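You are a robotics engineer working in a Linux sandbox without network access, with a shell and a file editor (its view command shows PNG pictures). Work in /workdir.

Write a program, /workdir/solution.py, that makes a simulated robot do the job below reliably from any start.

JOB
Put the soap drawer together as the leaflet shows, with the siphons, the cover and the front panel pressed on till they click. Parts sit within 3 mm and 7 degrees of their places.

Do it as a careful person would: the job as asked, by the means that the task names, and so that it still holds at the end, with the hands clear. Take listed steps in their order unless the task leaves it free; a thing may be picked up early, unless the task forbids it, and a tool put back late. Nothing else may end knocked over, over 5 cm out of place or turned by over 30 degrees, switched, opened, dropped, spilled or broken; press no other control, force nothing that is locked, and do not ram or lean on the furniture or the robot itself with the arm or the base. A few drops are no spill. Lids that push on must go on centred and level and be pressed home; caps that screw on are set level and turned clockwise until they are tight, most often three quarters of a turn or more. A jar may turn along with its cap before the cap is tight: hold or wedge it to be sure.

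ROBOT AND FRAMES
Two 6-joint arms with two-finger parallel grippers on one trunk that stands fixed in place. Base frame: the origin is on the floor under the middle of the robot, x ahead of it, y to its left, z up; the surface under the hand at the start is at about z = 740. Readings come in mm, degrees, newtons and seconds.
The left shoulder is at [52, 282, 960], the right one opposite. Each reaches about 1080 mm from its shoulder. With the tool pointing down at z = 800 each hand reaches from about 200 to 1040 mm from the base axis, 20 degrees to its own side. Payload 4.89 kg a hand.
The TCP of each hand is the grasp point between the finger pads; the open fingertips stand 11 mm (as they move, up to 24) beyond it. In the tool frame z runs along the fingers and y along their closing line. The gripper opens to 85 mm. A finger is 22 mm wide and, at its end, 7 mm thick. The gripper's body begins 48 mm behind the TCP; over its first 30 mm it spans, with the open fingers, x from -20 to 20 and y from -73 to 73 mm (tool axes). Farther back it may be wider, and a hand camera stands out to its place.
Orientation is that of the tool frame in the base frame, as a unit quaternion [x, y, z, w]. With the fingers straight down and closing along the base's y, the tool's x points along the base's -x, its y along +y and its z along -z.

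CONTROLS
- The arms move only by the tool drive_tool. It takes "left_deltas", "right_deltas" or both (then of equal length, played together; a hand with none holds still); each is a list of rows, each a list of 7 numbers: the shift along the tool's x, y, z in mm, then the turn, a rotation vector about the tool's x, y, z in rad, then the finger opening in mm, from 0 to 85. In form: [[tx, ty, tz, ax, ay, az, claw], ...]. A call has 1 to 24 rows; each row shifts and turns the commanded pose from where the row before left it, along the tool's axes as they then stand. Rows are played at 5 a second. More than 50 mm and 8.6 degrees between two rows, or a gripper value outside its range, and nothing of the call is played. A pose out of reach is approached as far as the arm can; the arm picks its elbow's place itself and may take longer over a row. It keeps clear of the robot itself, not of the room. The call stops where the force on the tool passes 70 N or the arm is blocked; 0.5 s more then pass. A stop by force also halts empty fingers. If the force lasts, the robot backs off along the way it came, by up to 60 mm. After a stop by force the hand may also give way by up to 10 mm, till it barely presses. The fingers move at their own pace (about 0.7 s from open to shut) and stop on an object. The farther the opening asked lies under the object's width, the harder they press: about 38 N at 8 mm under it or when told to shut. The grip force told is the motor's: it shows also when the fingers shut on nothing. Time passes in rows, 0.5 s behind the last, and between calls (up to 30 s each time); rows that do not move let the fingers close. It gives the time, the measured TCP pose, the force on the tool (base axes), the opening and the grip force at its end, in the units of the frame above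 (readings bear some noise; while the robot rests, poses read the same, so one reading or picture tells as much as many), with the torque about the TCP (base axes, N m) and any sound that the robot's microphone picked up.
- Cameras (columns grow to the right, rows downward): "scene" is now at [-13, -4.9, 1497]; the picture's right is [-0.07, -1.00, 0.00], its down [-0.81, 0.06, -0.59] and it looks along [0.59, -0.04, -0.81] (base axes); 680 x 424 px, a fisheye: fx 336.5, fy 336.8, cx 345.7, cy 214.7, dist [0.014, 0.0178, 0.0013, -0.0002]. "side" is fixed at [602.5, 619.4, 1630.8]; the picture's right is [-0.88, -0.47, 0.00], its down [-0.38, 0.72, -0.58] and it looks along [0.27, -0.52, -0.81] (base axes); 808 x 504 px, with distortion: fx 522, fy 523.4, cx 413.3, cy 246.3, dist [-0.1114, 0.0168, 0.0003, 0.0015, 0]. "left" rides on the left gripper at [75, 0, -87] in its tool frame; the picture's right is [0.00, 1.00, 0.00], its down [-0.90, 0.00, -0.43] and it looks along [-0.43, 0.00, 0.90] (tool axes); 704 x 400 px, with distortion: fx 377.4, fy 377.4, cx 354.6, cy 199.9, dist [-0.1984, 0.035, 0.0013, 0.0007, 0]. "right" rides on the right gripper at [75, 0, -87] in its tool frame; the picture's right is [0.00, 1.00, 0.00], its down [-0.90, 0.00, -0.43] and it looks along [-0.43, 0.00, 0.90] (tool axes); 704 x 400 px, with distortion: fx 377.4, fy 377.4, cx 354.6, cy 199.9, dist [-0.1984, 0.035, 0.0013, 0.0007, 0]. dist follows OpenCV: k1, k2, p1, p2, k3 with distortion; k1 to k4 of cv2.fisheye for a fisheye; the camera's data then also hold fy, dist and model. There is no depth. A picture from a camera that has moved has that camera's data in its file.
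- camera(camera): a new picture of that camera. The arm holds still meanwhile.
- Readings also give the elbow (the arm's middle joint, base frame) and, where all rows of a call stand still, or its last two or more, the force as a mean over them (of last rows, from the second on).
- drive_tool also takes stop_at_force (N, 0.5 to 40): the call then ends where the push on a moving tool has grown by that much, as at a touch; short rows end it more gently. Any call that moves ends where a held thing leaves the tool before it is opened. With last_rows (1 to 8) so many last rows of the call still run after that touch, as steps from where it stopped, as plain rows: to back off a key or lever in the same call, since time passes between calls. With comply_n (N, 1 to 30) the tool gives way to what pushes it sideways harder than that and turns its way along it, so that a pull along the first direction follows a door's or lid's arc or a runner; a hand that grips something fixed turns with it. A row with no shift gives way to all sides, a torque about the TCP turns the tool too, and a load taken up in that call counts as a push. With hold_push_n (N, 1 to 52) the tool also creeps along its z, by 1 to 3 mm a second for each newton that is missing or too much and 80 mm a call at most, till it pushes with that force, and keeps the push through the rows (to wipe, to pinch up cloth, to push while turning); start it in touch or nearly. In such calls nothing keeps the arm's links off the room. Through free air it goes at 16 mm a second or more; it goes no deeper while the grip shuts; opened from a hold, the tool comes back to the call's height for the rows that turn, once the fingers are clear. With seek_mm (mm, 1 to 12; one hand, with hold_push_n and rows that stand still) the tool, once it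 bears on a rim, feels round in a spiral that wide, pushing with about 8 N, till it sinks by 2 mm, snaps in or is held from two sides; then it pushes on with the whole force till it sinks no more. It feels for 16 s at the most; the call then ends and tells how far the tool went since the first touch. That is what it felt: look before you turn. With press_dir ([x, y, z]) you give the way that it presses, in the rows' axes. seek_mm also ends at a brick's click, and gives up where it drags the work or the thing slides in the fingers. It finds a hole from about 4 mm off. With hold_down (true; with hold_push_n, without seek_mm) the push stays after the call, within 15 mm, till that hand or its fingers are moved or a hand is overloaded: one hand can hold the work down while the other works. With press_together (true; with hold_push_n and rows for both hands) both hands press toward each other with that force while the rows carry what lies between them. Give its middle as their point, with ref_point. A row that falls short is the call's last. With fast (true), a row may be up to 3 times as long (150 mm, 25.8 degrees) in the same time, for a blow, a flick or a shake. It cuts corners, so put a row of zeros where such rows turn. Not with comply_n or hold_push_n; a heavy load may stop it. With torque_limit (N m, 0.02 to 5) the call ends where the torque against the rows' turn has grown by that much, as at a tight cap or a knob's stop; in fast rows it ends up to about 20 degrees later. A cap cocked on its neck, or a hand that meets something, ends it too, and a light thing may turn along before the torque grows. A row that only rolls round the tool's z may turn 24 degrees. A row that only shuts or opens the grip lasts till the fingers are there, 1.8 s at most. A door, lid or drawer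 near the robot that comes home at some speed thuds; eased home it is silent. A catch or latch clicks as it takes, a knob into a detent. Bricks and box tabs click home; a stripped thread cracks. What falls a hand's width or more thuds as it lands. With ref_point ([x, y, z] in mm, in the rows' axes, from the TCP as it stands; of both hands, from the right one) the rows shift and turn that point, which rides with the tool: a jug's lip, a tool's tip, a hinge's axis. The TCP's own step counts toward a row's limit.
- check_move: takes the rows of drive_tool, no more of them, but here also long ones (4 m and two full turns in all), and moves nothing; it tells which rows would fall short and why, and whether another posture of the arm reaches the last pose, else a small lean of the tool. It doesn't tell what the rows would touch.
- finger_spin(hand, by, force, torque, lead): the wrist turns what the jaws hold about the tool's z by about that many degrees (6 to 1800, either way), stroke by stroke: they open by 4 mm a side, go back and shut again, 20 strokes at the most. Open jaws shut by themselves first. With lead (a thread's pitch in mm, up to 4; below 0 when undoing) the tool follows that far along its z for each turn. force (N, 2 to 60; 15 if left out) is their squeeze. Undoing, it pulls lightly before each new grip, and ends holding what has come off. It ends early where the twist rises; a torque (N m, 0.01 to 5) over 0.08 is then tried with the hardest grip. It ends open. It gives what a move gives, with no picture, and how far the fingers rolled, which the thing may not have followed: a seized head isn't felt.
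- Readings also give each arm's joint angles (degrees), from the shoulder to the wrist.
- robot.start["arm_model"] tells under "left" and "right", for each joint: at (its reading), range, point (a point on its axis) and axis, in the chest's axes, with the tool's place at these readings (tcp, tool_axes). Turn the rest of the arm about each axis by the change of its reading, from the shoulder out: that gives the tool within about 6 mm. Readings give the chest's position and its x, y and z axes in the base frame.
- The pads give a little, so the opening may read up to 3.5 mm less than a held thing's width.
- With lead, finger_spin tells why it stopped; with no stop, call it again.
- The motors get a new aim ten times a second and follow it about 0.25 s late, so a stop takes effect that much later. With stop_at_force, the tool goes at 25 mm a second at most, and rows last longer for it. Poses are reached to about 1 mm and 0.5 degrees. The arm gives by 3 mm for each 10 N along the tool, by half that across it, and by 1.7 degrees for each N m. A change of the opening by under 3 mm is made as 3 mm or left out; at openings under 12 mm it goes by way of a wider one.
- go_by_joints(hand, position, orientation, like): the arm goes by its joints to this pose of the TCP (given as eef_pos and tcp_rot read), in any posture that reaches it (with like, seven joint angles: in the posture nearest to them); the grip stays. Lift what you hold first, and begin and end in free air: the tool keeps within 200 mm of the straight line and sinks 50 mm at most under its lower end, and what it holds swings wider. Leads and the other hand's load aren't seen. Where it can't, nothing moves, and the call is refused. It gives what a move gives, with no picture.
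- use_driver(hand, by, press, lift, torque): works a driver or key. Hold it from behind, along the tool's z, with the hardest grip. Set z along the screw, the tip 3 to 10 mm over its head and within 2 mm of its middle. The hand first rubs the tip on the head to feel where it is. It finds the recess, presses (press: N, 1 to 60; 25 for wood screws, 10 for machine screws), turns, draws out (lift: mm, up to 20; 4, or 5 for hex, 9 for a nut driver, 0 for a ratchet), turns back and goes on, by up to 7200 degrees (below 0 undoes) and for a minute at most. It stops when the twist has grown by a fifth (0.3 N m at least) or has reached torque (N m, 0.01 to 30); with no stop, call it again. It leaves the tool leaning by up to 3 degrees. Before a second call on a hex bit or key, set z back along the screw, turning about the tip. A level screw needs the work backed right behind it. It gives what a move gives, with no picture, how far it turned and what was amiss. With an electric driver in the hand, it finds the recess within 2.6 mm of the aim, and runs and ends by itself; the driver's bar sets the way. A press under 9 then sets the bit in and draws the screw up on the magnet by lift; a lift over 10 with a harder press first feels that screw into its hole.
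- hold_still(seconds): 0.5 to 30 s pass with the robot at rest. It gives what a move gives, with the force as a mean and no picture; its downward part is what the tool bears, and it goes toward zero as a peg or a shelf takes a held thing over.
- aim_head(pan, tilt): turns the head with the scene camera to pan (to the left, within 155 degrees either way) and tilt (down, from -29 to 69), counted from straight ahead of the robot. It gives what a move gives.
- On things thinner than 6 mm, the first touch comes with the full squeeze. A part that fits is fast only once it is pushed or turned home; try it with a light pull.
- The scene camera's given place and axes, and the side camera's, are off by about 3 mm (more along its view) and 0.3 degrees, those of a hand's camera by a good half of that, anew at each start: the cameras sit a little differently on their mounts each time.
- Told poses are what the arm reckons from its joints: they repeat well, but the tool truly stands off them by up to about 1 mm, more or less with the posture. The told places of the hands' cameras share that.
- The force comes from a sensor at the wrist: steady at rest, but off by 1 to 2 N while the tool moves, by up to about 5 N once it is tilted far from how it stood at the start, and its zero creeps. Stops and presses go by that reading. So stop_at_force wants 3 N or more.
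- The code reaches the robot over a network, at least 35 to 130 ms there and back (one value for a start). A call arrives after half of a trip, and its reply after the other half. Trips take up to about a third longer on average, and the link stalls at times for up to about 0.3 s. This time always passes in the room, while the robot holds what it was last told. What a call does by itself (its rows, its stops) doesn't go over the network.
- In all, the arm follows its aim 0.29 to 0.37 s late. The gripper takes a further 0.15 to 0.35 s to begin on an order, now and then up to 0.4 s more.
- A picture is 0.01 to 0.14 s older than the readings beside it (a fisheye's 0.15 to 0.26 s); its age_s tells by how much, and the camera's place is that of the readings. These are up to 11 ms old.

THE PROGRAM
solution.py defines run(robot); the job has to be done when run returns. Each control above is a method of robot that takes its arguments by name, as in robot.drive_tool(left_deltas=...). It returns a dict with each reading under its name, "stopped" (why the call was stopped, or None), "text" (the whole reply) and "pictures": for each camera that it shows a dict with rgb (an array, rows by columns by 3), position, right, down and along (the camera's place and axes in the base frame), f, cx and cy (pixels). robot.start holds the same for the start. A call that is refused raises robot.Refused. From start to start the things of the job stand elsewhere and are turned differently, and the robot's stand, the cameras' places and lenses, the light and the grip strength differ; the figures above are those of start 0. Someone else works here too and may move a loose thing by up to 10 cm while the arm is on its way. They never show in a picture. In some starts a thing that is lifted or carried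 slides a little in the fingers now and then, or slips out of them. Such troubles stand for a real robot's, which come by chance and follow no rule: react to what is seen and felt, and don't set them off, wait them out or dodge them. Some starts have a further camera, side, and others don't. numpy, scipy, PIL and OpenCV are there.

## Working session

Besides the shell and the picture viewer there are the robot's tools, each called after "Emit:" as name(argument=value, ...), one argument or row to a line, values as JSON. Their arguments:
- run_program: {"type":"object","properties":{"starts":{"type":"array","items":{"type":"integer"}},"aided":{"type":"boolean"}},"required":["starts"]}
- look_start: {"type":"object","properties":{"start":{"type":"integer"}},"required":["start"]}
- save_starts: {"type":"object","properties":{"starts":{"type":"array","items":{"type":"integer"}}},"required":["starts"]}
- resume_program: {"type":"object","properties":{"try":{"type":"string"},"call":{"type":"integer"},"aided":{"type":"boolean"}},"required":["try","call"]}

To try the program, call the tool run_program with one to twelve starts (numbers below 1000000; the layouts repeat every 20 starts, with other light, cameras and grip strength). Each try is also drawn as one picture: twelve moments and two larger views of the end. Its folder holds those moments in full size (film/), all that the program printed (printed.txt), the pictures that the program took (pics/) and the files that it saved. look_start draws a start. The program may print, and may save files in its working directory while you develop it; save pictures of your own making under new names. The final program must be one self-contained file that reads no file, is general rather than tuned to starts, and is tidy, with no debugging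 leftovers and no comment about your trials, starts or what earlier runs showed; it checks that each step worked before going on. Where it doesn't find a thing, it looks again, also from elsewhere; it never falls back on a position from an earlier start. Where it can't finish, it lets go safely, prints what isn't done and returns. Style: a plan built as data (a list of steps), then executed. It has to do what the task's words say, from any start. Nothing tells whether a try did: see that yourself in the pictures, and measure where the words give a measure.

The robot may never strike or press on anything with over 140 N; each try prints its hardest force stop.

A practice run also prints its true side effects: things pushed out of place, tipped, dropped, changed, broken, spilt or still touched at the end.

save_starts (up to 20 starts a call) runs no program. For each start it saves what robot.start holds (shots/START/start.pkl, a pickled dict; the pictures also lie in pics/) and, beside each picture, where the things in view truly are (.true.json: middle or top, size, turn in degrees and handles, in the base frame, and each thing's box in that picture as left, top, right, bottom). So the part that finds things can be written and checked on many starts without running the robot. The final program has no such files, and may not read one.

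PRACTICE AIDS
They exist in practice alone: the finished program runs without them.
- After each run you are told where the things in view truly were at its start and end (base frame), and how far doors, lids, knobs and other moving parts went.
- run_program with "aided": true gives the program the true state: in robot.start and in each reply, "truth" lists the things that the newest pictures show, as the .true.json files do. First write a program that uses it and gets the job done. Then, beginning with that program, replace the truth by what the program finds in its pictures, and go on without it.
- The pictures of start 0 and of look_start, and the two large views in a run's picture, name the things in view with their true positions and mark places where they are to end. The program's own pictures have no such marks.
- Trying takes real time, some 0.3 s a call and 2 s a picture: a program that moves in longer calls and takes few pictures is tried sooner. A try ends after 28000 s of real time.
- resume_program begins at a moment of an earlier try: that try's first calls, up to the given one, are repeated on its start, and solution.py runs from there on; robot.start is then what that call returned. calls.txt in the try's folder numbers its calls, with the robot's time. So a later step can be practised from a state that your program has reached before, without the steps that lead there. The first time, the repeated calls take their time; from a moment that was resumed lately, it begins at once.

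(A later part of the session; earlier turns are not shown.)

```bash
cd /workdir/dev && cat src/40_search.py
```

```text
# ----------------------------------------------------------------------------
# Finding a thing anywhere on the table
# ----------------------------------------------------------------------------

CELL = 4.0
GRID = np.stack(np.meshgrid(np.arange(400, 1250, CELL), np.arange(-620, 620, CELL), [TABLE_Z],
                            indexing="ij"), -1)[:, :, 0]


def probes(thing, rest):
    """Points that show the colour of a resting thing, and points beside it that do not."""
    if thing is LEAFLET:
        across, up = range(-200, 201, 20), (-125, -70, -15)
        return (carry(rest, patch(across, (*up, 120), [0])),
                np.vstack([carry(rest, patch((-230, -224, -218, 218, 224, 230), up, [0])),
                           patch(across, [-76], [0])]))
    top = carry(rest, thing.shape.points)[:, 2].max()
    span = np.arange(-thing.shape.radius // CELL - 4, thing.shape.radius // CELL + 5) * CELL
    inner, outer = [], []
    for share in (0.35, 0.6, 0.87):
        layer = patch(span, span, [share * top])
        inside = thing.shape.distance(carry(inverse(rest), layer)).reshape(len(span), -1) < 2
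        if thing is DRAWER:
            inside = ndimage.binary_fill_holes(inside)
        away = ndimage.distance_transform_edt(~inside).ravel()
        inner.append(layer[away == 0])
        outer.append(layer[(away > 1.2) & (away < 4)])
    return np.vstack(inner), np.vstack(outer)


def marks_seen(thing, T, views, covers):
    """How well the light and dark patches of a thing agree with a pose: from -1 to 1."""
    total, weights = 0.0, 0.03
    for (side, *patches, contrast), view in itertools.product(thing.marks, views):
        facing = unit(carry(inverse(T), view.eye) - patches[0].mean(0)) @ side
        dark, light = (sample(view.level, view.project(points))[view.sees(points, covers)]
                       for points in (carry(T, each) for each in patches))
        if facing > 0.2 and min(len(dark), len(light)) > 10:
            total += facing ** 2 * np.clip(2 * (light.mean() - dark.mean()) / contrast - 0.6, -1, 1)
            weights += facing ** 2
    return total / weights


def diverse(thing, poses, count):
    """The first poses of a list that each differ clearly from those before them."""
    corners = thing.shape.middle + np.vstack([np.diag(thing.shape.half_size), 0 * Z])
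    marks = np.insert(corners, 3, 1, 1) @ np.swapaxes(poses[:, None] @ thing.twins, -1, -2)
    chosen, left = [], np.arange(len(poses))
    while len(left) and len(chosen) < count:
        chosen.append(poses[left[0]])
        left = left[np.linalg.norm(marks[left] - marks[left[0], 0], axis=-1).max(-1).min(-1) > 7]
    return chosen


def levelled(thing, T):
    """A pose, made exact if it is nearly one in which the thing rests on the table."""
    rests = (np.array(thing.rests)[:, None] @ thing.twins).reshape(-1, 4, 4)
    middle, ups = carry(T, thing.shape.middle), rests[:, 2, :3] @ T[:3, :3].T
    heights = TABLE_Z + rests[:, 2] @ np.append(thing.shape.middle, 1)
    off = np.hypot(heights - middle[2], 0.7 * thing.shape.radius * np.linalg.norm(ups - Z, axis=1))
    k = off.argmin()
    if off[k] > 4.5:
        return T
    return shift(*middle[:2], heights[k]) @ turn_onto(ups[k], Z) @ shift(-middle) @ T


def bare_share(thing, T, view):
    """At what share of a thing's edge points a picture shows nothing but table."""
    bare = cv2.blur(np.float32(view.table), (7, 7))
    return np.mean(sample(bare, view.project(carry(T, thing.shape.points)), 0) > 0.85)


class Tumbler:
    """Breeds random poses of a thing, each set onto a relief, by how well they fill a volume
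    of cells that show its colour."""

    def __init__(self, thing, relief, volume):
        self.thing, self.relief, self.volume = thing, relief, volume
        self.random = np.random.default_rng(0)
        shape = thing.shape
        cloud = shape.middle + self.random.uniform(-1, 1, (20000, 3)) * (shape.half_size + 12)
        away = shape.distance(cloud)
        self.probes = np.vstack([cloud[(away < 0) & (away > -3)][:90],
                                 cloud[(away > 3) & (away < 10)][:90]])
        self.weights = np.repeat([1 / 90, -0.8 / 90], 90)

    @staticmethod
    def _cells(poses, points):
        return (points @ np.swapaxes(poses[..., :3, :3], -1, -2) + poses[..., None, :3, 3]
                - GRID[0, 0]) / CELL

    @staticmethod
    def _read(grid, cells):
        index = np.moveaxis(np.int32(cells + 0.5), -1, 0)
        return grid.ravel()[np.ravel_multi_index(index, grid.shape, mode="clip")]

    def score(self, poses):
        return self._read(self.volume, self._cells(poses, self.probes)) @ self.weights

    def _sunk(self, poses):
        cells = self._cells(poses, as_balls(self.thing, UPRIGHT)[:, :3])
        return (self._read(self.relief, 2 * cells[..., :2]) - CELL * cells[..., 2]).max(1)

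    def _settled(self, turns, middles):
        poses = np.tile(UPRIGHT, (len(turns), 1, 1))
        poses[:, :3, :3], poses[:, :3, 3] = turns, middles - turns @ self.thing.shape.middle
        poses[:, 2, 3] += in_batches(self._sunk, poses) + 1
        return poses, in_batches(self.score, poses)

    def likely_poses(self, point):
        shape, random = self.thing.shape, self.random
        near = np.linalg.norm((GRID - point)[..., :2], axis=-1) < 160
        odds = ndimage.gaussian_filter((self.volume ** 4).sum(-1), shape.radius / CELL / 3) + 1e-6
        middles = random.choice(GRID[near], 30000, p=odds[near] / odds[near].sum())
        turns = Rotation.from_quat(random.normal(size=(len(middles), 4)))
        poses, scores = self._settled(turns.as_matrix(), middles)
        for count, stride in np.geomspace((8000, 7), (400, 0.7), 90):
            best = np.argsort(-scores)[:int(count)]
            poses, scores = poses[best], scores[best]
            middles = random.normal(poses[:, :3] @ np.append(shape.middle, 1), stride)
            turns = Rotation.from_rotvec(random.normal(0 * middles, 1.5 * stride / shape.radius))
            others, other_scores = self._settled(turns.as_matrix() @ poses[:, :3, :3], middles)
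            better = other_scores > scores
            poses[better], scores[better] = others[better], other_scores[better]
        return diverse(self.thing, poses[np.argsort(-scores)], 12)


class Finder:
    """Searches a set of views. What has been found hides its share of each picture."""

    def __init__(self, views, found=()):
        self.views, self.found = views, dict(found)

    @property
    def covers(self):
        return [(thing.shape, T) for thing, T in self.found.items()]

    def table(self):
        green = np.any([sample(np.float32(view.table), view.project(GRID), 0) > 0.5
                        for view in self.views], axis=0)
        patches, _ = ndimage.label(ndimage.binary_opening(green, iterations=5))
        largest = patches == np.bincount(patches[patches > 0], minlength=1).argmax()
        return cv2.fillConvexPoly(np.zeros(green.shape, np.uint8),
                                  cv2.convexHull(cv2.findNonZero(np.uint8(largest))), 1)

    def _align_on(self, thing, T):
        """Shift the cameras a little, so that all of them show a thing in the same place."""
        for view in self.views:
            alone = fit(thing, T, [view], T, (3, 3, 1, 0.01, 0.01, 0.3))
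            if alone.shows(thing):
                view.eye = view.eye + T[:3, 3] - alone.pose[:3, 3]

    def _occupancy(self, colour, height):
        """How surely each cell at a height shows a colour in all views that see it."""
        cells = GRID + height * Z
        least, count = np.ones(cells.shape[:2], np.float32), 0
        for view in self.views:
            pixels = view.project(cells)
            seen = sample(view.free_range, pixels, 0) > 5e3
            for thing, T in self.found.items():
                outline = cv2.convexHull(np.int32(view.project(carry(T, thing.shape.points))))
                area = cv2.fillConvexPoly(np.zeros(view.level.shape, np.uint8), outline, 1)
                within = seen & (sample(cv2.dilate(area, None, iterations=2), pixels) > 0)
                seen[within] = (thing.colour != colour
                                and view.sees(cells[within], [(thing.shape, T)]))
            least = np.minimum(least, np.where(seen, sample(view.classes[colour], pixels), 1))
            count = count + seen
        return least * np.array([0.2, 0.75, 1], np.float32)[np.minimum(count, 2)]

    def _guesses(self, thing):
        """For each rest, the places and headings on the table where its probes score best."""
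        layers, allowed = {}, self.table > 0
        if LEAFLET in self.found:
            across, _, before = carry(inverse(self.found[LEAFLET]), GRID).transpose(2, 0, 1)
            allowed &= (np.abs(across) > 250) | (before > 0)
        for rest in thing.rests:
            inner, outer = probes(thing, rest)
            points = np.vstack([inner, outer]) / CELL
            weights = np.repeat([1 / len(inner), -0.8 / len(outer)], [len(inner), len(outer)])
            half = int(np.hypot(*points.T[:2]).max()) + 2
            row, column, level = np.rint(points + [half, half, 0]).astype(int).T
            kernels = np.zeros((level.max() + 1, 2 * half + 1, 2 * half + 1), np.float32)
            np.add.at(kernels, (level, row, column), weights)
            for k in set(level) - set(layers):
                layers[k] = self._occupancy(thing.colour, k * CELL)
            yaws, scores = spread(0, 360, min(10, 800 / thing.shape.radius)), []
            for yaw in yaws:
                spin = cv2.getRotationMatrix2D((half, half), yaw, 1)
                scores.append(sum(
                    cv2.filter2D(layers[k], -1, cv2.warpAffine(kernels[k], spin, kernels[k].shape),
                                 borderType=cv2.BORDER_CONSTANT) for k in set(level)))
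            score, best_yaw = np.max(scores, 0) * allowed, yaws[np.argmax(scores, 0)]
            for _ in range(3):
                at = np.unravel_index(score.argmax(), score.shape)
                yield score[at], shift(GRID[at]) @ turn(Z, best_yaw[at]), rest
                score[np.linalg.norm(GRID - GRID[at], axis=-1) < thing.shape.radius] = -1

    def _rated(self, thing, result, score):
        overlap = max(-clearance(as_balls(thing, result.pose), self.covers) - 3, 0)
        marks = marks_seen(thing, result.pose, self.views, self.covers)
        return replace(result, merit=result.support + 0.5 * (score + marks) - 0.05 * overlap)

    def find_resting(self, thing):
        """The likeliest fit of a thing that rests on the table."""
        guesses, tried = list(self._guesses(thing)), []
        least = max(guess[0] for guess in guesses) - 0.25
        for yaws in ((0, 180), (-40, -20, 20, 40, 90, 160, 200)):
            for (score, stand, rest), yaw in itertools.product(guesses, yaws):
                if score >= least:
                    guess = stand @ turn(Z, yaw) @ rest
                    result = fit_resting(thing, guess, self.views, self.covers)
                    tried.append(self._rated(thing, result, score))
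            best = max(tried, key=lambda each: each.merit)
            if best.weakest > 0.7:
                break
        return best

    def survey(self, known, fitted):
        """The poses of all loose things; first come those that are still where they were."""
        kept = {thing: fit_resting(thing, T, self.views, [(other.shape, known[other])
                                                          for other in known if other is not thing])
                for thing, T in known.items()}
        kept = {thing: result for thing, result in kept.items()
                if result.shows(thing) and result.weakest > 0.5}
        for thing in sorted(THINGS, key=lambda thing: thing not in kept):
            if thing not in fitted:
                result = kept.get(thing) or self.find_resting(thing)
                if thing is DRAWER:
                    self._align_on(DRAWER, result.pose)
                    result = fit_resting(DRAWER, result.pose, self.views, self.covers)
                if result.shows(thing):
                    self.found[thing] = result.pose
            if thing is DRAWER and DRAWER in self.found:
                self.found.update({part: result.pose @ part.seat.pose for part in fitted})
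        return {thing: T for thing, T in self.found.items() if thing not in fitted}

    def _relief(self):
        """The height of what has been found, over cells half as wide as those of the grid."""
        relief = np.zeros(2 * np.array(GRID.shape[:2]), np.float32)
        for shape, T in self.covers:
            points = carry(T, shape.points) - GRID[0, 0]
            cells = np.clip(np.rint(2 * points[:, :2] / CELL), 0, np.subtract(relief.shape, 1))
            np.maximum.at(relief, tuple(cells.astype(int).T), points[:, 2])
        return cv2.morphologyEx(relief, cv2.MORPH_CLOSE, np.ones((3, 3), np.uint8))

    def find_tumbled(self, thing, point, hints):
        """The likeliest fit of a thing that lies anyhow near a point, even in or on the drawer."""
        drawer = fit_resting(DRAWER, self.found[DRAWER], self.views, ())
        if drawer.shows(DRAWER) and DRAWER.shape.beyond(carry(inverse(drawer.pose), point)) < 40:
            self.found[DRAWER] = drawer.pose
            self._align_on(DRAWER, drawer.pose)
        shape = thing.shape
        tumbler = Tumbler(thing, self._relief(), np.dstack(
            [self._occupancy(thing.colour, z) for z in np.arange(0, 70 + shape.radius, CELL)]))

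        def tried(guess):
            result = Fit(guess)
            for _ in range(2):
                middle = shift(carry(result.pose, shape.middle))
                result = fit(thing, result.pose, self.views, middle,
                             np.repeat([3, 200 / shape.radius], 3), self.covers)
            return self._rated(thing, result, tumbler.score(result.pose))

        best = max(map(tried, [*hints, *tumbler.likely_poses(point)]), key=lambda each: each.merit)
        pivot = shift(shape.points.mean(0))
        flipped = [tried(best.pose @ pivot @ turn(axis, 180) @ inverse(pivot))
                   for axis in (X, Y, Z)]
        return max([best, *flipped], key=lambda each: (each.merit - 0.5) * each.points)
```

```bash
cd /workdir/dev && cat src/80_job.py
```

```text
# ----------------------------------------------------------------------------
# The steps
# ----------------------------------------------------------------------------

OUTLOOKS = (shift(640, 170, 1120) @ turn(Y, 10) @ DOWN,
            shift(700, 290, 1120) @ turn(Z, -10) @ turn(Y, 4) @ DOWN)
NUDGES = ((0, 0), (0, 1), (0, -1), (1, 0), (-1, 0), (1, 1), (-1, -1), (1, -1), (-1, 1))
TOUCH_N = 6.0
CARRIES = 6
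ATTEMPTS = 14


class Job:
    def __init__(self, robot):
        self.rig = Rig(robot)
        self.bench = Bench(self.rig.arms)

    # Getting about

    def travel(self, arm, goal):
        if lengths_along([arm.aim, goal])[-1] > 3:
            arm.go(*self.bench.route(arm, goal))

    def park(self, *but):
        for arm in sorted(self.rig.arms, key=lambda arm: -arm.aim[2, 3]):
            if arm not in but:
                self.travel(arm, arm.own_side(PARKED))

    # Looking

    def survey(self):
        """Find everything that is loose, in new pictures from the head and from both hands."""
        bench = self.bench
        self.park()
        self.rig.call("aim_head", pan=0, tilt=42)
        views = [self.rig.head_view()]
        for arm in self.rig.arms:
            arm.set_fingers(85)
            for outlook in OUTLOOKS:
                aside = min(bench.setbacks, 3) * bench.random.uniform(-20, 20, 2)
                self.travel(arm, arm.own_side(shift(*aside, 0) @ outlook))
                views.append(arm.view())
            self.park()
        finder = Finder(views)
        found = finder.survey(bench.loose, bench.fitted)
        if DRAWER not in found:
            raise Mishap("the drawer is nowhere to be seen")
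        self.rig.head_camera = pose(views[0].axes.T, views[0].eye)
        bench.last_seen.update(bench.loose)
        bench.loose, bench.table = found, finder.table

    def views_round(self, point):
        arm, tools = self.bench.viewpoints(point)
        self.park(arm)
        for tool in tools:
            self.travel(arm, tool)
            arm.set_fingers(85)
            yield arm.view()

    def examine(self, part):
        """Find a part, however it lies, from close by: where the survey showed it, where it was
        last, in the drawer, or where one of these looks gave a glimpse of it."""
        bench = self.bench
        hints = [T for T in (bench.loose.get(part), bench.last_seen.get(part), bench.seat(part))
                 if T is not None]
        others = {thing: T for thing, T in bench.places().items() if thing is not part}
        for look, hint in zip(range(4), hints):
            bench.loose[part] = hint
            point = np.append(carry(hint, part.shape.middle)[:2], TABLE_Z + 0.8 * part.shape.radius)
            finder = Finder(list(self.views_round(point)), others)
            result = finder.find_tumbled(part, point, hints)
            if result.shows(part) and result.merit > 0.6:
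                bench.loose[DRAWER] = finder.found[DRAWER]
                bench.loose[part] = levelled(part, result.pose)
                return
            off_centre = np.linalg.norm(carry(result.pose, part.shape.middle) - point)
            if result.merit > 0.4 and off_centre > 50:
                hints.insert(look + 1, result.pose)
        del bench.loose[part]
        raise Mishap(f"the {part.name} is nowhere to be seen")

    def glance(self):
        """Make sure by the head camera that the things are still where they were."""
        view = self.rig.head_view()
        for thing, T in self.bench.loose.items():
            if thing is not LEAFLET and bare_share(thing, T, view) > 0.2:
                raise Mishap(f"the {thing.name} has been moved")

    def locate(self, thing, view, point=None, covers=()):
        """Measure a loose thing again, where it is thought to be."""
        before = self.bench.loose[thing]
        result = fit_resting(thing, before, [view], [*covers, *self.bench.obstacles(thing)], point)
        if not result.shows(thing):
            raise Mishap(f"the {thing.name} is not where it was")
        self.bench.loose[thing] = result.pose
        return result

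    def locate_to_grip(self, thing, view, point):
        """A part that lies in the drawer is half hidden, so it is measured by the drawer."""
        loose = self.bench.loose
        if not self.bench.in_drawer(thing):
            return self.locate(thing, view, point)
        within = inverse(loose[DRAWER]) @ loose[thing]
        drawer = self.locate(DRAWER, view, carry(within, point))
        loose[thing] = drawer.pose @ within
        return replace(drawer, pose=loose[thing])

    def drawer_stands(self, arm, view):
        """Whether a view past an arm's load shows the drawer where it was."""
        covers = [(arm.load.thing.shape, arm.tool @ arm.load.pose), *self.bench.obstacles(DRAWER)]
        return fit_resting(DRAWER, self.bench.loose[DRAWER], [view], covers).shows(DRAWER)

    def locate_load(self, arm, view):
        """Measure how a thing sits in the fingers; tells whether it could be made out."""
        load, tool = arm.load, arm.tool @ shift(arm.load.bias)
        result = fit_held(load.thing, tool @ load.pose, view,
                          tool @ shift(0, 0, fingertip(arm.gap) - 7))
        load.unsure = not result.shows(load.thing) or abs(arm.gap - load.gap) > 3
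        if not load.unsure:
            load.pose = inverse(tool) @ result.pose
        return not load.unsure

    # Handling

    def grip(self, thing, handling):
        arm, grasp, loose = handling.arm, handling.grasp, self.bench.loose
        pads = carry(grasp.pose, 15 * Z)
        self.park(arm)
        arm.set_fingers(grasp.width + grasp.spare)
        self.travel(arm, loose[thing] @ grasp.pose @ STANDOFF)
        if self.bench.setbacks < 2:
            self.glance()
        self.locate_to_grip(thing, arm.view(), pads)
        self.bench.misses.append(grasp.width)
        goal = loose[thing] @ grasp.pose
        arm.go(goal @ STANDOFF @ shift(0, 0, 8))
        arm.move(goal, stop_at_force=TOUCH_N, step=5)
        if lengths_along([arm.tool, goal])[-1] > 6:
            raise Mishap(f"the fingers met something on their way to the {thing.name}")
        before, seen = loose[thing], self.locate_to_grip(thing, arm.view(), pads)
        if np.linalg.norm(carry(seen.pose - before, thing.shape.middle)) > 4:
            raise Mishap(f"the {thing.name} has moved")
        # Closing pads centre and square a thing; they leave it only its slide and swing.
        off = untwist(inverse(arm.tool) @ loose[thing] @ grasp.pose) * [1, 0, 1, 0, 1, 0]
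        arm.set_fingers(0)
        if not max(grasp.width - 3.5, 1.0) < arm.gap < grasp.width + 2:
            arm.set_fingers(max(grasp.width, arm.gap) + grasp.spare)
            raise Mishap(f"the fingers did not close on the {thing.name}")
        arm.load = Load(thing, twist(off) @ inverse(grasp.pose), grasp, arm.gap,
                        seen.bias @ arm.tool[:3, :3])

    def pick(self, part, handling):
        bench, arm = self.bench, handling.arm
        lift, from_drawer = bench.lift(part, bench.loose[part]), bench.in_drawer(part)
        self.grip(part, handling)
        place, low = bench.loose.pop(part), arm.aim
        arm.go(shift(0, 0, lift) @ low, stop_at_force=2 * TOUCH_N, step=5)
        view = arm.view()
        if self.locate_load(arm, view):
            bench.misses.clear()
        elif from_drawer and not self.drawer_stands(arm, view):
            arm.move(low, stop_at_force=2 * TOUCH_N, step=3)
            self.let_go(arm, place)
            raise Mishap(f"the {part.name} sticks in the drawer")
        else:
            raise Mishap(f"the {part.name} has shifted in the fingers")

    def let_go(self, arm, place):
        load, arm.load = arm.load, None
        self.bench.loose[load.thing] = place
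        arm.set_fingers(arm.gap + load.grasp.spare)
        arm.go(arm.aim @ STANDOFF, step=12)

    def put_down(self, arm, stations, fares=(0,)):
        load = arm.load
        place = self.bench.handiest(arm, stations, fares)
        self.travel(arm, shift(0, 0, 12 + 20 * load.unsure) @ place @ inverse(load.pose))
        self.locate_load(arm, arm.view())
        goal = place @ inverse(load.pose)
        arm.move(shift(0, 0, 4) @ goal, shift(0, 0, -7) @ goal, stop_at_force=3.5, step=(4, 0.8))
        self.let_go(arm, place)

    def bring_over_seat(self, arm):
        """Carry a part to above its seat, following the drawer if that has been moved meanwhile.
        Gives the symmetry by which the part is turned there."""
        bench, load, part = self.bench, arm.load, arm.load.thing
        height = part.seat.entry + HOVER
        for _ in range(3):
            release = shift(0, 0, load.grasp.glide) @ bench.seat(part)
            twin = inverse(release) @ bench.handiest(arm, release, lift=height)
            self.travel(arm, shift(0, 0, height) @ bench.seat(part) @ twin @ inverse(load.pose))
            view, held = arm.view(), arm.tool @ load.pose
            if self.drawer_stands(arm, view):
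                return twin
            others = {thing: T for thing, T in bench.loose.items() if thing is not DRAWER}
            finder = Finder([view, self.rig.head_view()], {**others, part: held})
            guess = finder.find_resting(DRAWER).pose
            result = fit_resting(DRAWER, guess, [view], [(part.shape, held)])
            if not result.shows(DRAWER):
                break
            bench.loose[DRAWER] = result.pose
        raise Mishap("the drawer is not where it was")

    def line_up(self, arm, twin):
        """The tool pose that seats the held part, from one picture of both part and drawer."""
        load, part = arm.load, arm.load.thing
        for _ in range(3):
            view = arm.view()
            if not self.locate_load(arm, view):
                raise Mishap(f"the {part.name} has shifted in the fingers")
            self.locate(DRAWER, view, carry(part.seat.pose, part.seat.mouth * Z),
                        [(part.shape, arm.tool @ load.pose)])
            goal = self.bench.seat(part) @ twin @ inverse(load.pose)
            hover = shift(0, 0, part.seat.entry + HOVER) @ goal
            if np.linalg.norm((hover - arm.tool)[:3, 3]) < 3:
                break
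            arm.go(hover, step=10)
        return goal

    def insert(self, arm):
        """Lower the held part into its seat, feeling for the way in, and let go of it there."""
        bench, part, seat = self.bench, arm.load.thing, arm.load.thing.seat
        twin, release = self.bring_over_seat(arm), arm.load.grasp.glide
        for nudge in NUDGES:
            aside = bench.seat(part)[:3, :2] @ np.multiply(nudge, seat.play)
            goal = shift(aside) @ self.line_up(arm, twin)
            heights = (seat.mouth + 3, seat.mouth - 5, release or -6)
            arm.go(shift(0, 0, seat.entry + HOVER - 3) @ goal)
            arm.move(*(shift(0, 0, height) @ goal for height in heights), stop_at_force=TOUCH_N,
                     step=(4, 1.2, 3))
            height = arm.tool[2, 3] - goal[2, 3]
            if self.rig.clicked or height < release + min(8, 0.7 * seat.mouth):
                break
            arm.go(shift(0, 0, seat.entry + HOVER - height) @ arm.aim, step=8)
        else:
            raise Mishap(f"the {part.name} does not go in")
        if seat.clicks and not self.rig.clicked:
            arm.press()
        self.let_go(arm, bench.seat(part))

    def carry_on(self, part):
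        """Take a part to its seat, or to where it can be grasped better."""
        handling = self.bench.handling(part)
        self.pick(part, handling)
        if handling.station is None:
            self.insert(handling.arm)
        else:
            self.put_down(handling.arm, handling.station)
        view = handling.arm.view()
        if handling.station is None:
            self.locate(DRAWER, view)
        if not self.rig.clicked:
            self.locate(part, view)

    def push_home(self, part):
        """Press on a part's top with the shut fingertips; tells whether it is home: by its click,
        or by the height at which it is felt."""
        arm, goal = self.bench.pusher(part)
        above = shift(0, 0, LIFT + 5) @ goal
        self.park(arm)
        self.travel(arm, above)
        arm.set_fingers(0)
        touched = not arm.move(shift(0, 0, 8) @ goal, shift(0, 0, -7) @ goal, stop_at_force=TOUCH_N,
                               step=(4, 1.2))
        height = arm.tool[2, 3] - goal[2, 3]
        if touched and part.seat.clicks:
            arm.press()
        arm.go(above, step=10)
        return self.rig.clicked if part.seat.clicks else touched and abs(height) < 3

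    # Steps of the plan

    def bring_in_reach(self, *parts):
        handling = self.bench.drawer_handling(parts)
        if handling:
            arm = handling.arm
            self.grip(DRAWER, handling)
            arm.go(handling.station @ inverse(arm.load.pose), stop_at_force=3 * TOUCH_N, step=4)
            self.let_go(arm, handling.station)
            self.locate(DRAWER, arm.view())

    def assemble(self, part):
        rig, bench = self.rig, self.bench
        if not rig.clicked and (bench.setbacks or part not in bench.loose):
            self.examine(part)
            if not np.isfinite(bench.seat_costs(part, part.grasps).min()):
                self.bring_in_reach(part)
        for _ in range(CARRIES):
            if rig.clicked or (bench.at_seat(part) and self.push_home(part)):
                rig.clicked = False
                bench.loose.pop(part, None)
                bench.fitted.append(part)
                return
            self.carry_on(part)
        raise Mishap(f"the {part.name} does not get home")

    # Setbacks

    def free_hands(self):
        """Set down what a hand holds, and draw the hands back."""
        for arm in self.rig.arms:
            load = arm.load
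            if load and load.thing is DRAWER:
                self.let_go(arm, arm.tool @ load.pose)
            elif load and not arm.has_lost_load():
                self.set_aside(arm)
            else:
                if load:
                    self.bench.last_seen[load.thing], arm.load = arm.tool @ load.pose, None
                if arm.tool[2, 3] < TABLE_Z + 130:
                    arm.move(arm.aim @ STANDOFF, shift(0, 0, 50) @ arm.aim @ STANDOFF, step=15)

    def set_aside(self, arm):
        load, here = arm.load, arm.tool @ arm.load.pose
        clear = shift(0, 0, self.bench.lift(load.thing, here)) @ arm.aim
        if self.rig.clicked or not arm.move(clear, stop_at_force=2 * TOUCH_N, step=5):
            self.let_go(arm, here)
        else:
            self.put_down(arm, *self.bench.tipping_stations(load.thing, here))

    def perform(self, title, action, arguments):
        """Do one step of the plan, starting afresh after each mishap; tells whether it is done."""
        for self.bench.setbacks in range(ATTEMPTS):
            try:
                if self.bench.setbacks:
                    self.free_hands()
                    self.survey()
                action(self, *arguments)
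                return True
            except Mishap as mishap:
                print(f"{title}: {mishap}")
        return False

    def give_up(self):
        for action in (self.free_hands, self.park):
            try:
                action()
            except Mishap as mishap:
                print(f"leave off: {mishap}")


PARTS = (FLAP, BLUE_SIPHON, YELLOW_SIPHON, COVER, PANEL)
PLAN = [
    ("look the table over", Job.survey, ()),
    ("have the drawer within reach", Job.bring_in_reach, PARTS),
    ("slide the flap down between its ribs", Job.assemble, (FLAP,)),
    ("press the blue siphon onto its post", Job.assemble, (BLUE_SIPHON,)),
    ("press the yellow siphon onto its post", Job.assemble, (YELLOW_SIPHON,)),
    ("press the cover on over the siphons", Job.assemble, (COVER,)),
    ("press the front panel down its rail", Job.assemble, (PANEL,)),
    ("take the hands away", Job.park, ()),
]


def run(robot):
    job = Job(robot)
    for number, step in enumerate(PLAN):
        if not job.perform(*step):
            job.give_up()
            print("Not done:", "; ".join(title for title, _, _ in PLAN[number:]))
            return
    print("The soap drawer is put together.")
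```

```bash
cd /workdir/dev && cat src/70_planner.py
```

```text
# ----------------------------------------------------------------------------
# Choosing hands, grasps and ways
# ----------------------------------------------------------------------------

PARKED = shift(500, 400, 1110) @ turn(Z, -35) @ DOWN
OTHER_ARM = Shape([(0, 660, -700, -270, 1030, 1600)], step=100)  # the room it takes when parked
STANDOFF = shift(0, 0, -50)  # from a grasp back to where the hand stops to look
LIFT = 25.0
HOVER = 8.0
REGRASP_COST = 3.0
TIPPING_COST = 40.0
LEEWAY = 3.0


def tilt_of(T):
    """By how many degrees tools lean from pointing down."""
    return np.degrees(np.arccos(np.clip(-T[..., 2, 2], -1, 1)))


def slant_cost(tools, leeway):
    tilt, roll = tilt_of(tools), np.degrees(np.abs(tools[..., 2, 1]))
    steep = (tilt < 62 + 2 * leeway) & (roll < 32 + leeway)
    return np.where(steep, (tilt / 30) ** 2 + (roll / 12) ** 2, np.inf)


def cramp_cost(room, leeway, margin=1.0):
    cost = 4 * np.exp(-np.abs(room) / 4) + 15 * np.maximum(margin - room, 0)
    return np.where(room > margin - leeway, cost, np.inf)


def effort(arm, tools, gap, lift, obstacles, margin=1.0, leeway=0.0):
    """The cost of working at each tool pose: infinite out of reach, or where there is no room.
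    Leeway stretches the limits a little, for when there is no better choice."""
    cost = slant_cost(tools, leeway)
    steep = np.isfinite(cost)
    stages = np.stack([tools[steep], tools[steep] @ STANDOFF, shift(0, 0, lift) @ tools[steep]], 1)
    postures = arm.linkage.posture(stages)
    slack = arm.linkage.slack(postures).min(1)
    usable = (slack > -leeway) & (np.ptp(postures[..., 5], axis=1) < 1)
    room = np.full(len(stages), -np.inf)
    obstacles = [*obstacles, (OTHER_ARM, arm.linkage.mirror)]
    room[usable] = in_batches(
        lambda some: clearance(arm.linkage.balls(some, min(gap, 85)), obstacles).min(1),
        postures[usable])
    cost[steep] += (2 * np.exp(-np.abs(slack) / 8) + 0.02 * postures[:, 0, 5] ** 2
                    + cramp_cost(room, leeway, margin))
    return cost


@dataclass
class Handling:
    """One carry: a grasp, and a place on the table to grasp anew or None for the seat."""
    arm: Arm
    grasp: Grasp
    station: np.ndarray


class Bench:
    """What is known of the table and the things on it, and the plans that follow from it."""

    def __init__(self, arms):
        self.arms = arms
        self.loose = {}
        self.fitted = []
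        self.last_seen = {}
        self.table = None
        self.setbacks = 0
        self.misses = []  # the widths of the grasps tried since a part was last lifted
        self.random = np.random.default_rng(0)

    def seat(self, part):
        return self.loose[DRAWER] @ part.seat.pose

    def places(self):
        return {**self.loose, **{part: self.seat(part) for part in self.fitted}}

    def obstacles(self, *but):
        return [(thing.shape, T) for thing, T in self.places().items() if thing not in but]

    def in_drawer(self, thing):
        within = inverse(self.loose[DRAWER]) @ self.loose[thing]
        return DRAWER.shape.beyond(carry(within, thing.shape.middle)) < -5

    def at_seat(self, part):
        """Whether a loose part stands in its seat, though perhaps not all the way down."""
        seat, here = self.seat(part), self.loose[part]
        off = carry(here, part.shape.middle) - carry(seat, part.shape.middle)
        turns = Rotation.from_matrix((inverse(seat) @ here @ part.twins)[:, :3, :3]).magnitude()
        return np.hypot(*off[:2]) < 4.5 and off[2] < 25 and np.degrees(turns.min()) < 10

    def varied(self, costs):
        """After setbacks the costs are shaken, so that the next attempt goes another way."""
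        return costs + min(0.5 * self.setbacks ** 2, 15) * self.random.random(costs.shape)

    def lift(self, part, T):
        """How high a part has to be raised from a pose to come clear of everything."""
        heights = np.arange(0, 80, 3)
        balls = as_balls(part, T) + heights[:, None, None] * [0, 0, 1, 0]
        return max(heights[clearance(balls, self.obstacles(part)) < 10].max(initial=0) + 3, 12)

    def bareness(self, points, *but):
        """How far points are, on the level, from the nearest thing or the table's rim."""
        inland = np.float32(ndimage.distance_transform_edt(np.pad(self.table, 1))[1:-1, 1:-1])
        points = points * [1, 1, 0] + (TABLE_Z + 10) * Z
        return np.min([sample(inland, (points - GRID[0, 0])[..., 1::-1] / CELL, 0) * CELL - 40,
                       *(shape.beyond(carry(inverse(T), points))
                         for shape, T in self.obstacles(*but))], axis=0)

    def free_spots(self, thing, point):
        """Spots with ample room for a thing: near a point, and well within reach."""
        spots = GRID[::4, ::4].reshape(-1, 3)
        cramp = 20 * np.maximum(thing.shape.radius + 60 - self.bareness(spots, thing), 0)
        return [spots[np.argmin(np.linalg.norm(spots[:, :2] - near, axis=1) + cramp)]
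                for near in (point[:2], (620, 220), (620, -220), (560, 0))]

    def stations(self, thing, T):
        """Poses in which a thing, now at T, can be set down and stays so."""
        return np.array([shift(spot) @ turn(Z, yaw) @ rest
                         for spot in self.free_spots(thing, T[:3, 3])
                         for rest in thing.rests[:thing.safe_rests] for yaw in range(0, 360, 30)])

    def tipping_stations(self, thing, T):
        """Poses in which a thing, now at T, can be let go on the table to settle by itself,
        and their costs: the shorter its fall into a good rest, the better."""
        stands = [resting(thing.shape, turn(Y, angle) @ turn_onto(axis, Y))
                  for axis in (X, Y, Z) for angle in range(0, 360, 15)]
        poses = np.array([shift(spot) @ turn(Z, yaw) @ stands for yaw in range(0, 360, 90)
                          for spot in self.free_spots(thing, T[:3, 3])]).reshape(-1, 4, 4)
        ups = (np.array(thing.rests)[:, None] @ thing.twins)[..., 2, :3]
        falls = np.arccos(np.clip(ups @ poses[:, 2, :3].T, -1, 1)).min(1)
        falls[:thing.safe_rests] += 0.2
        return poses, 15 * falls.min(0) + 40 * (falls.argmin(0) >= thing.safe_rests)

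    def grasp_costs(self, thing, places, grasps, lift=LIFT, leeway=0.0):
        """The cost of holding a thing, by place, arm and grasp."""
        tools = places[..., None, :, :] @ np.array([grasp.pose for grasp in grasps])
        gaps = np.array([grasp.width + grasp.spare for grasp in grasps])
        costs = np.empty((*places.shape[:-2], len(self.arms), len(grasps)))
        for (i, arm), gap in itertools.product(enumerate(self.arms), set(gaps)):
            costs[..., i, gaps == gap] = effort(arm, tools[..., gaps == gap, :, :], gap, lift,
                                                self.obstacles(thing), leeway=leeway)
        return costs + [grasp.cost for grasp in grasps]

    def take_costs(self, part, grasps, leeway):
        """The cost of picking a part up, by symmetry, arm and grasp. The fingers need room
        both open and shut, and a kind of grasp that has failed gives way to others."""
        here, lift = self.loose[part] @ part.twins, self.lift(part, self.loose[part])
        shut = [replace(grasp, spare=SHUT) for grasp in grasps]
        costs = np.maximum(self.grasp_costs(part, here, grasps, lift, leeway),
                           self.grasp_costs(part, here, shut, lift, leeway))
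        return self.varied(costs + [6 * self.misses.count(grasp.width) ** 2 for grasp in grasps])

    def seat_costs(self, part, grasps):
        """The cost of putting a part in, by arm and grasp: the straighter, the better."""
        tilts = np.array([tilt_of(grasp.pose) for grasp in grasps])
        raised = [replace(grasp, pose=shift(0, 0, grasp.glide) @ grasp.pose) for grasp in grasps]
        costs = self.grasp_costs(part, self.seat(part) @ part.twins, raised,
                                 part.seat.entry + HOVER)
        return costs.min(0) + np.where(tilts < 47, (tilts / 10) ** 2, np.inf)

    def makeshift_grasps(self, part):
        """For a part that lies awkwardly: of each family of pinches, the one that fits in best."""
        for width, poses, costs in pinch_families(part):
            tools = self.loose[part] @ part.twins[:, None] @ poses
            total = costs + slant_cost(tools, LEEWAY)
            steep = np.isfinite(total)
            hand = np.vstack([hand_balls(width + spare) for spare in (SHUT, AJAR)])
            room = clearance(placed(tools[steep], hand), self.obstacles(part), enough=8)
            total[steep] += cramp_cost(room, LEEWAY)
            if np.isfinite(total.min()):
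                k = total.min(0).argmin()
                yield from (Grasp(poses[k] @ flip, width, costs[k], AJAR) for flip in HALF_TURNS)

    def handling(self, part):
        """The first carry of the cheapest chain of carries that ends in the part's seat."""
        handling = self._chain(part, part.grasps, self.take_costs(part, part.grasps, 0))
        if handling.grasp.cost > 25 or self.setbacks > 2:
            grasps = [*part.grasps, *self.makeshift_grasps(part)]
            take = self.take_costs(part, grasps, LEEWAY)
            chosen = [k for k, least in enumerate(take.min((0, 1)))
                      if k < len(part.grasps) or least < take.min() + 20]
            handling = self._chain(part, [grasps[k] for k in chosen], take[..., chosen])
        if not np.isfinite(handling.grasp.cost):
            raise Mishap(f"there is no way to take the {part.name} to its place")
        return handling

    def _chain(self, part, grasps, take):
        here = self.loose[part]
        to_go = direct = self.seat_costs(part, grasps)
        direct[:, len(part.grasps):] = np.inf
        if (take + direct).min() > direct.min() + REGRASP_COST:
            stations = self.stations(part, here)
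            held = self.grasp_costs(part, stations[:, None] @ part.twins, grasps).min(1)
            fares = REGRASP_COST + np.linalg.norm(stations[:, :3, 3] - here[:3, 3], axis=1) / 200
            for _ in range(4):
                by_station = held + ((held + to_go).min((1, 2)) + fares)[:, None, None]
                to_go = np.minimum(direct, by_station.min(0))
        if (take + to_go).min() > direct.min() + TIPPING_COST:
            tipped, fares = self.tipping_stations(part, here)
            fares += direct.min() + TIPPING_COST
            stations = np.vstack([stations, tipped])
            by_station = np.vstack([by_station,
                                    self.grasp_costs(part, tipped, grasps) + fares[:, None, None]])
            to_go = np.minimum(direct, by_station.min(0))
        total = take + to_go
        twin, i, k = np.unravel_index(total.argmin(), total.shape)
        grasp = replace(grasps[k], pose=part.twins[twin] @ grasps[k].pose, cost=total.min())
        return Handling(self.arms[i], grasp, None if to_go[i, k] == direct[i, k]
                        else stations[by_station[:, i, k].argmin()])

    def drawer_handling(self, parts):
        """A short pull that brings the seats within reach, or None if they are as it stands."""
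        here = self.loose[DRAWER]

        def seats_cost(T):
            trial, total = Bench(self.arms), 0.0
            trial.loose, trial.fitted = {**self.loose, DRAWER: T}, self.fitted
            for part in parts:
                trial.loose.pop(part, None)
                total += min(trial.seat_costs(part, part.grasps).min(), 100)
            return total

        best, best_cost = None, seats_cost(here) - 2 * REGRASP_COST
        if best_cost < 2 * len(parts):
            return None
        take = self.varied(self.grasp_costs(DRAWER, here, DRAWER.grasps))
        pulls = itertools.product(range(90, 271, 30), (25, 42), either_way(0, 12, 22))
        for way, length, yaw in pulls:
            T = shift(length * turn(Z, way)[:3, 0]) @ here @ turn(Z, yaw)
            whole = [as_balls(DRAWER, shift(0, 0, 9) @ T),
                     as_balls(PANEL, shift(0, 0, 9) @ T @ PANEL.seat.pose)]
            if clearance(np.vstack(whole), self.obstacles(DRAWER, *self.fitted)) < 8:
                continue
            carry_costs = take + self.grasp_costs(DRAWER, T, DRAWER.grasps)
            cost = seats_cost(T) + carry_costs.min() / 2 + length / 40 + abs(yaw) / 15
            if cost < best_cost:
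                i, k = np.unravel_index(carry_costs.argmin(), take.shape)
                best, best_cost = Handling(self.arms[i], DRAWER.grasps[k], T), cost
        return best

    def handiest(self, arm, places, fares=(0,), lift=LIFT):
        """Of some places for an arm's load, and of their twins, the cheapest to get to."""
        load = arm.load
        places = places.reshape(-1, 1, 4, 4) @ load.thing.twins
        tools = places @ inverse(load.pose)
        costs = (effort(arm, tools, arm.gap + load.grasp.spare, lift, self.obstacles(), leeway=3.5)
                 + np.linalg.norm((tools - arm.aim)[..., :3, 3], axis=-1) / 200 + np.vstack(fares))
        if not np.isfinite(costs.min()):
            raise Mishap(f"the {load.thing.name} cannot be placed as it sits in the fingers")
        return places.reshape(-1, 4, 4)[costs.argmin()]

    def pusher(self, part):
        """An arm, and the tool pose at which its shut fingertips touch the seated part's top."""
        top = carry(self.seat(part), part.shape.points.max(0) * Z)
        tools = (self.seat(part) @ part.twins[:, None]
                 @ [grasp.pose for grasp in part.grasps]).reshape(-1, 4, 4)
        lowest_edge = np.clip(-100 * tools[:, 2, :1], -9.5, 9.5)
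        tools[:, :3, 3] = top - lowest_edge * tools[:, :3, 0] - fingertip(0) * tools[:, :3, 2]
        costs = np.array([effort(arm, tools, 0, LIFT, self.obstacles(part)) + tilt_of(tools) / 4
                          + np.linalg.norm((tools - arm.aim) / [1, 1, 1, 50], axis=(1, 2))
                          for arm in self.arms])
        if not np.isfinite(costs.min()):
            raise Mishap(f"the top of the {part.name} is out of reach")
        i, k = np.unravel_index(costs.argmin(), costs.shape)
        return self.arms[i], tools[k]

    def viewpoints(self, point, count=7):
        """An arm, and tool poses from which its camera sees a point closely from all sides."""
        cameras = np.array([shift(point) @ turn(Z, side) @ turn(Y, 180 + slant) @ turn(Z, roll)
                            @ shift(0, 0, -240) for slant in (3, 14, 25, 36)
                            for side in range(0, 360, 30) for roll in range(0, 360, 30)])
        choices = []
        for arm in self.arms:
            tools = cameras @ inverse(arm.mount)
            costs = self.varied(effort(arm, tools, 85, 0, self.obstacles(), margin=25))
            novelty, chosen = np.where(np.isfinite(costs), -cameras[:, 2, 2], 0), []
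            while len(chosen) < count and novelty.max() > 0.15:
                chosen.append(np.argmax(novelty - costs / 60))
                novelty = np.minimum(novelty, np.linalg.norm(
                    cameras[:, :3, 2] - cameras[chosen[-1], :3, 2], axis=1))
            chosen.sort(key=lambda k: arm.linkage.posture(tools[k])[5])
            choices.append((np.isfinite(costs).sum(), arm, tools[chosen]))
        _, arm, tools = max(choices, key=lambda choice: choice[0])
        if len(tools) < 2:
            raise Mishap("no hand gets near enough for a close look")
        return arm, tools

    def _tracks(self, arm, goal):
        """Lines of tool poses to a goal, the best first. A load is carried low and over bare
        table, where a fall does no harm."""
        s = np.linspace(0, 1, 48)[:, None]
        ends = arm.linkage.posture(np.array([arm.aim, goal]))
        direct = arm.linkage.tool(np.linspace(*ends, len(s)))
        heights = np.linspace(arm.aim[2, 3], goal[2, 3], len(s))
        direct[1:-1, 2, 3] = heights.min() if arm.load else heights[1:-1]
        bends = self.random.normal(size=(2, 400, 1, 2)) * np.linspace(0, 300, 400)[:, None, None]
        tracks = np.repeat(direct[None], 400, 0)
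        tracks[..., :2, 3] += 3 * s * (1 - s) * ((1 - s) * bends[0] + s * bends[1])
        tolls = 1 + 20.0 * (arm.linkage.slack(arm.linkage.posture(tracks)) < 0)
        if arm.load:
            shape = arm.load.thing.shape
            middles = (tracks @ arm.load.pose @ np.append(shape.middle, 1))[..., :3]
            tolls += np.interp(self.bareness(middles), (-15, 10, 20 + shape.radius), (8, 3, 0))
        lengths = np.linalg.norm(np.diff(tracks[..., :2, 3], axis=1), axis=-1)
        order = np.argsort((lengths * tolls[:, 1:]).sum(1))
        return tracks[[*order[np.unique(np.geomspace(1, 300, 16).astype(int) - 1)], 0]]

    def route(self, arm, goal):
        """Tool poses that lead to a goal, over the things and clear of the other arm."""
        linkage, load, obstacles = arm.linkage, arm.load, self.obstacles()
        others = np.vstack([other.balls() for other in self.arms if other is not arm])
        carried = as_balls(load.thing, load.pose, 20 * load.unsure) if load else np.empty((0, 4))

        def body(tools):
            return np.hstack([linkage.balls(linkage.posture(tools), arm.gap),
                              placed(tools, carried)])

        ends, tracks = np.array([arm.aim, goal]), self._tracks(arm, goal)
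        end_room = clearance(body(ends), obstacles)[:, None]
        for room, track in itertools.product((18, 10) if load else (40, 15), tracks):
            tools = track.copy()
            along = lengths_along(tools * [[1], [1], [0], [1]])
            from_ends = np.array([along, along[-1] - along])
            wanted = np.minimum((end_room + 0.25 * from_ends).min(0), room)
            low = np.arange(1, len(tools) - 1)
            for rise in np.arange(1, 25, 0.5):
                low = low[clearance(body(tools[low]), obstacles) < wanted[low] - 1]
                tools[low, 2, 3] += rise
            tools[:, 2, 3] = (tools[:, 2, 3] - 1.5 * np.abs(along - along[:, None])).max(1)
            slack, apart = linkage.slack(linkage.posture(tools)), ball_gap(body(tools), others)
            if slack.min() > min(slack[0], 0) - 4 and apart.min() > min(apart[0] - 3, 35):
                along = lengths_along(tools)
                marks = np.searchsorted(along, np.arange(0, along[-1] - 5, 20 if load else 30))
                return [*tools[np.unique([*marks, len(tools) - 1])], goal]
        raise Mishap(f"the {arm.side} arm has no free way")
```

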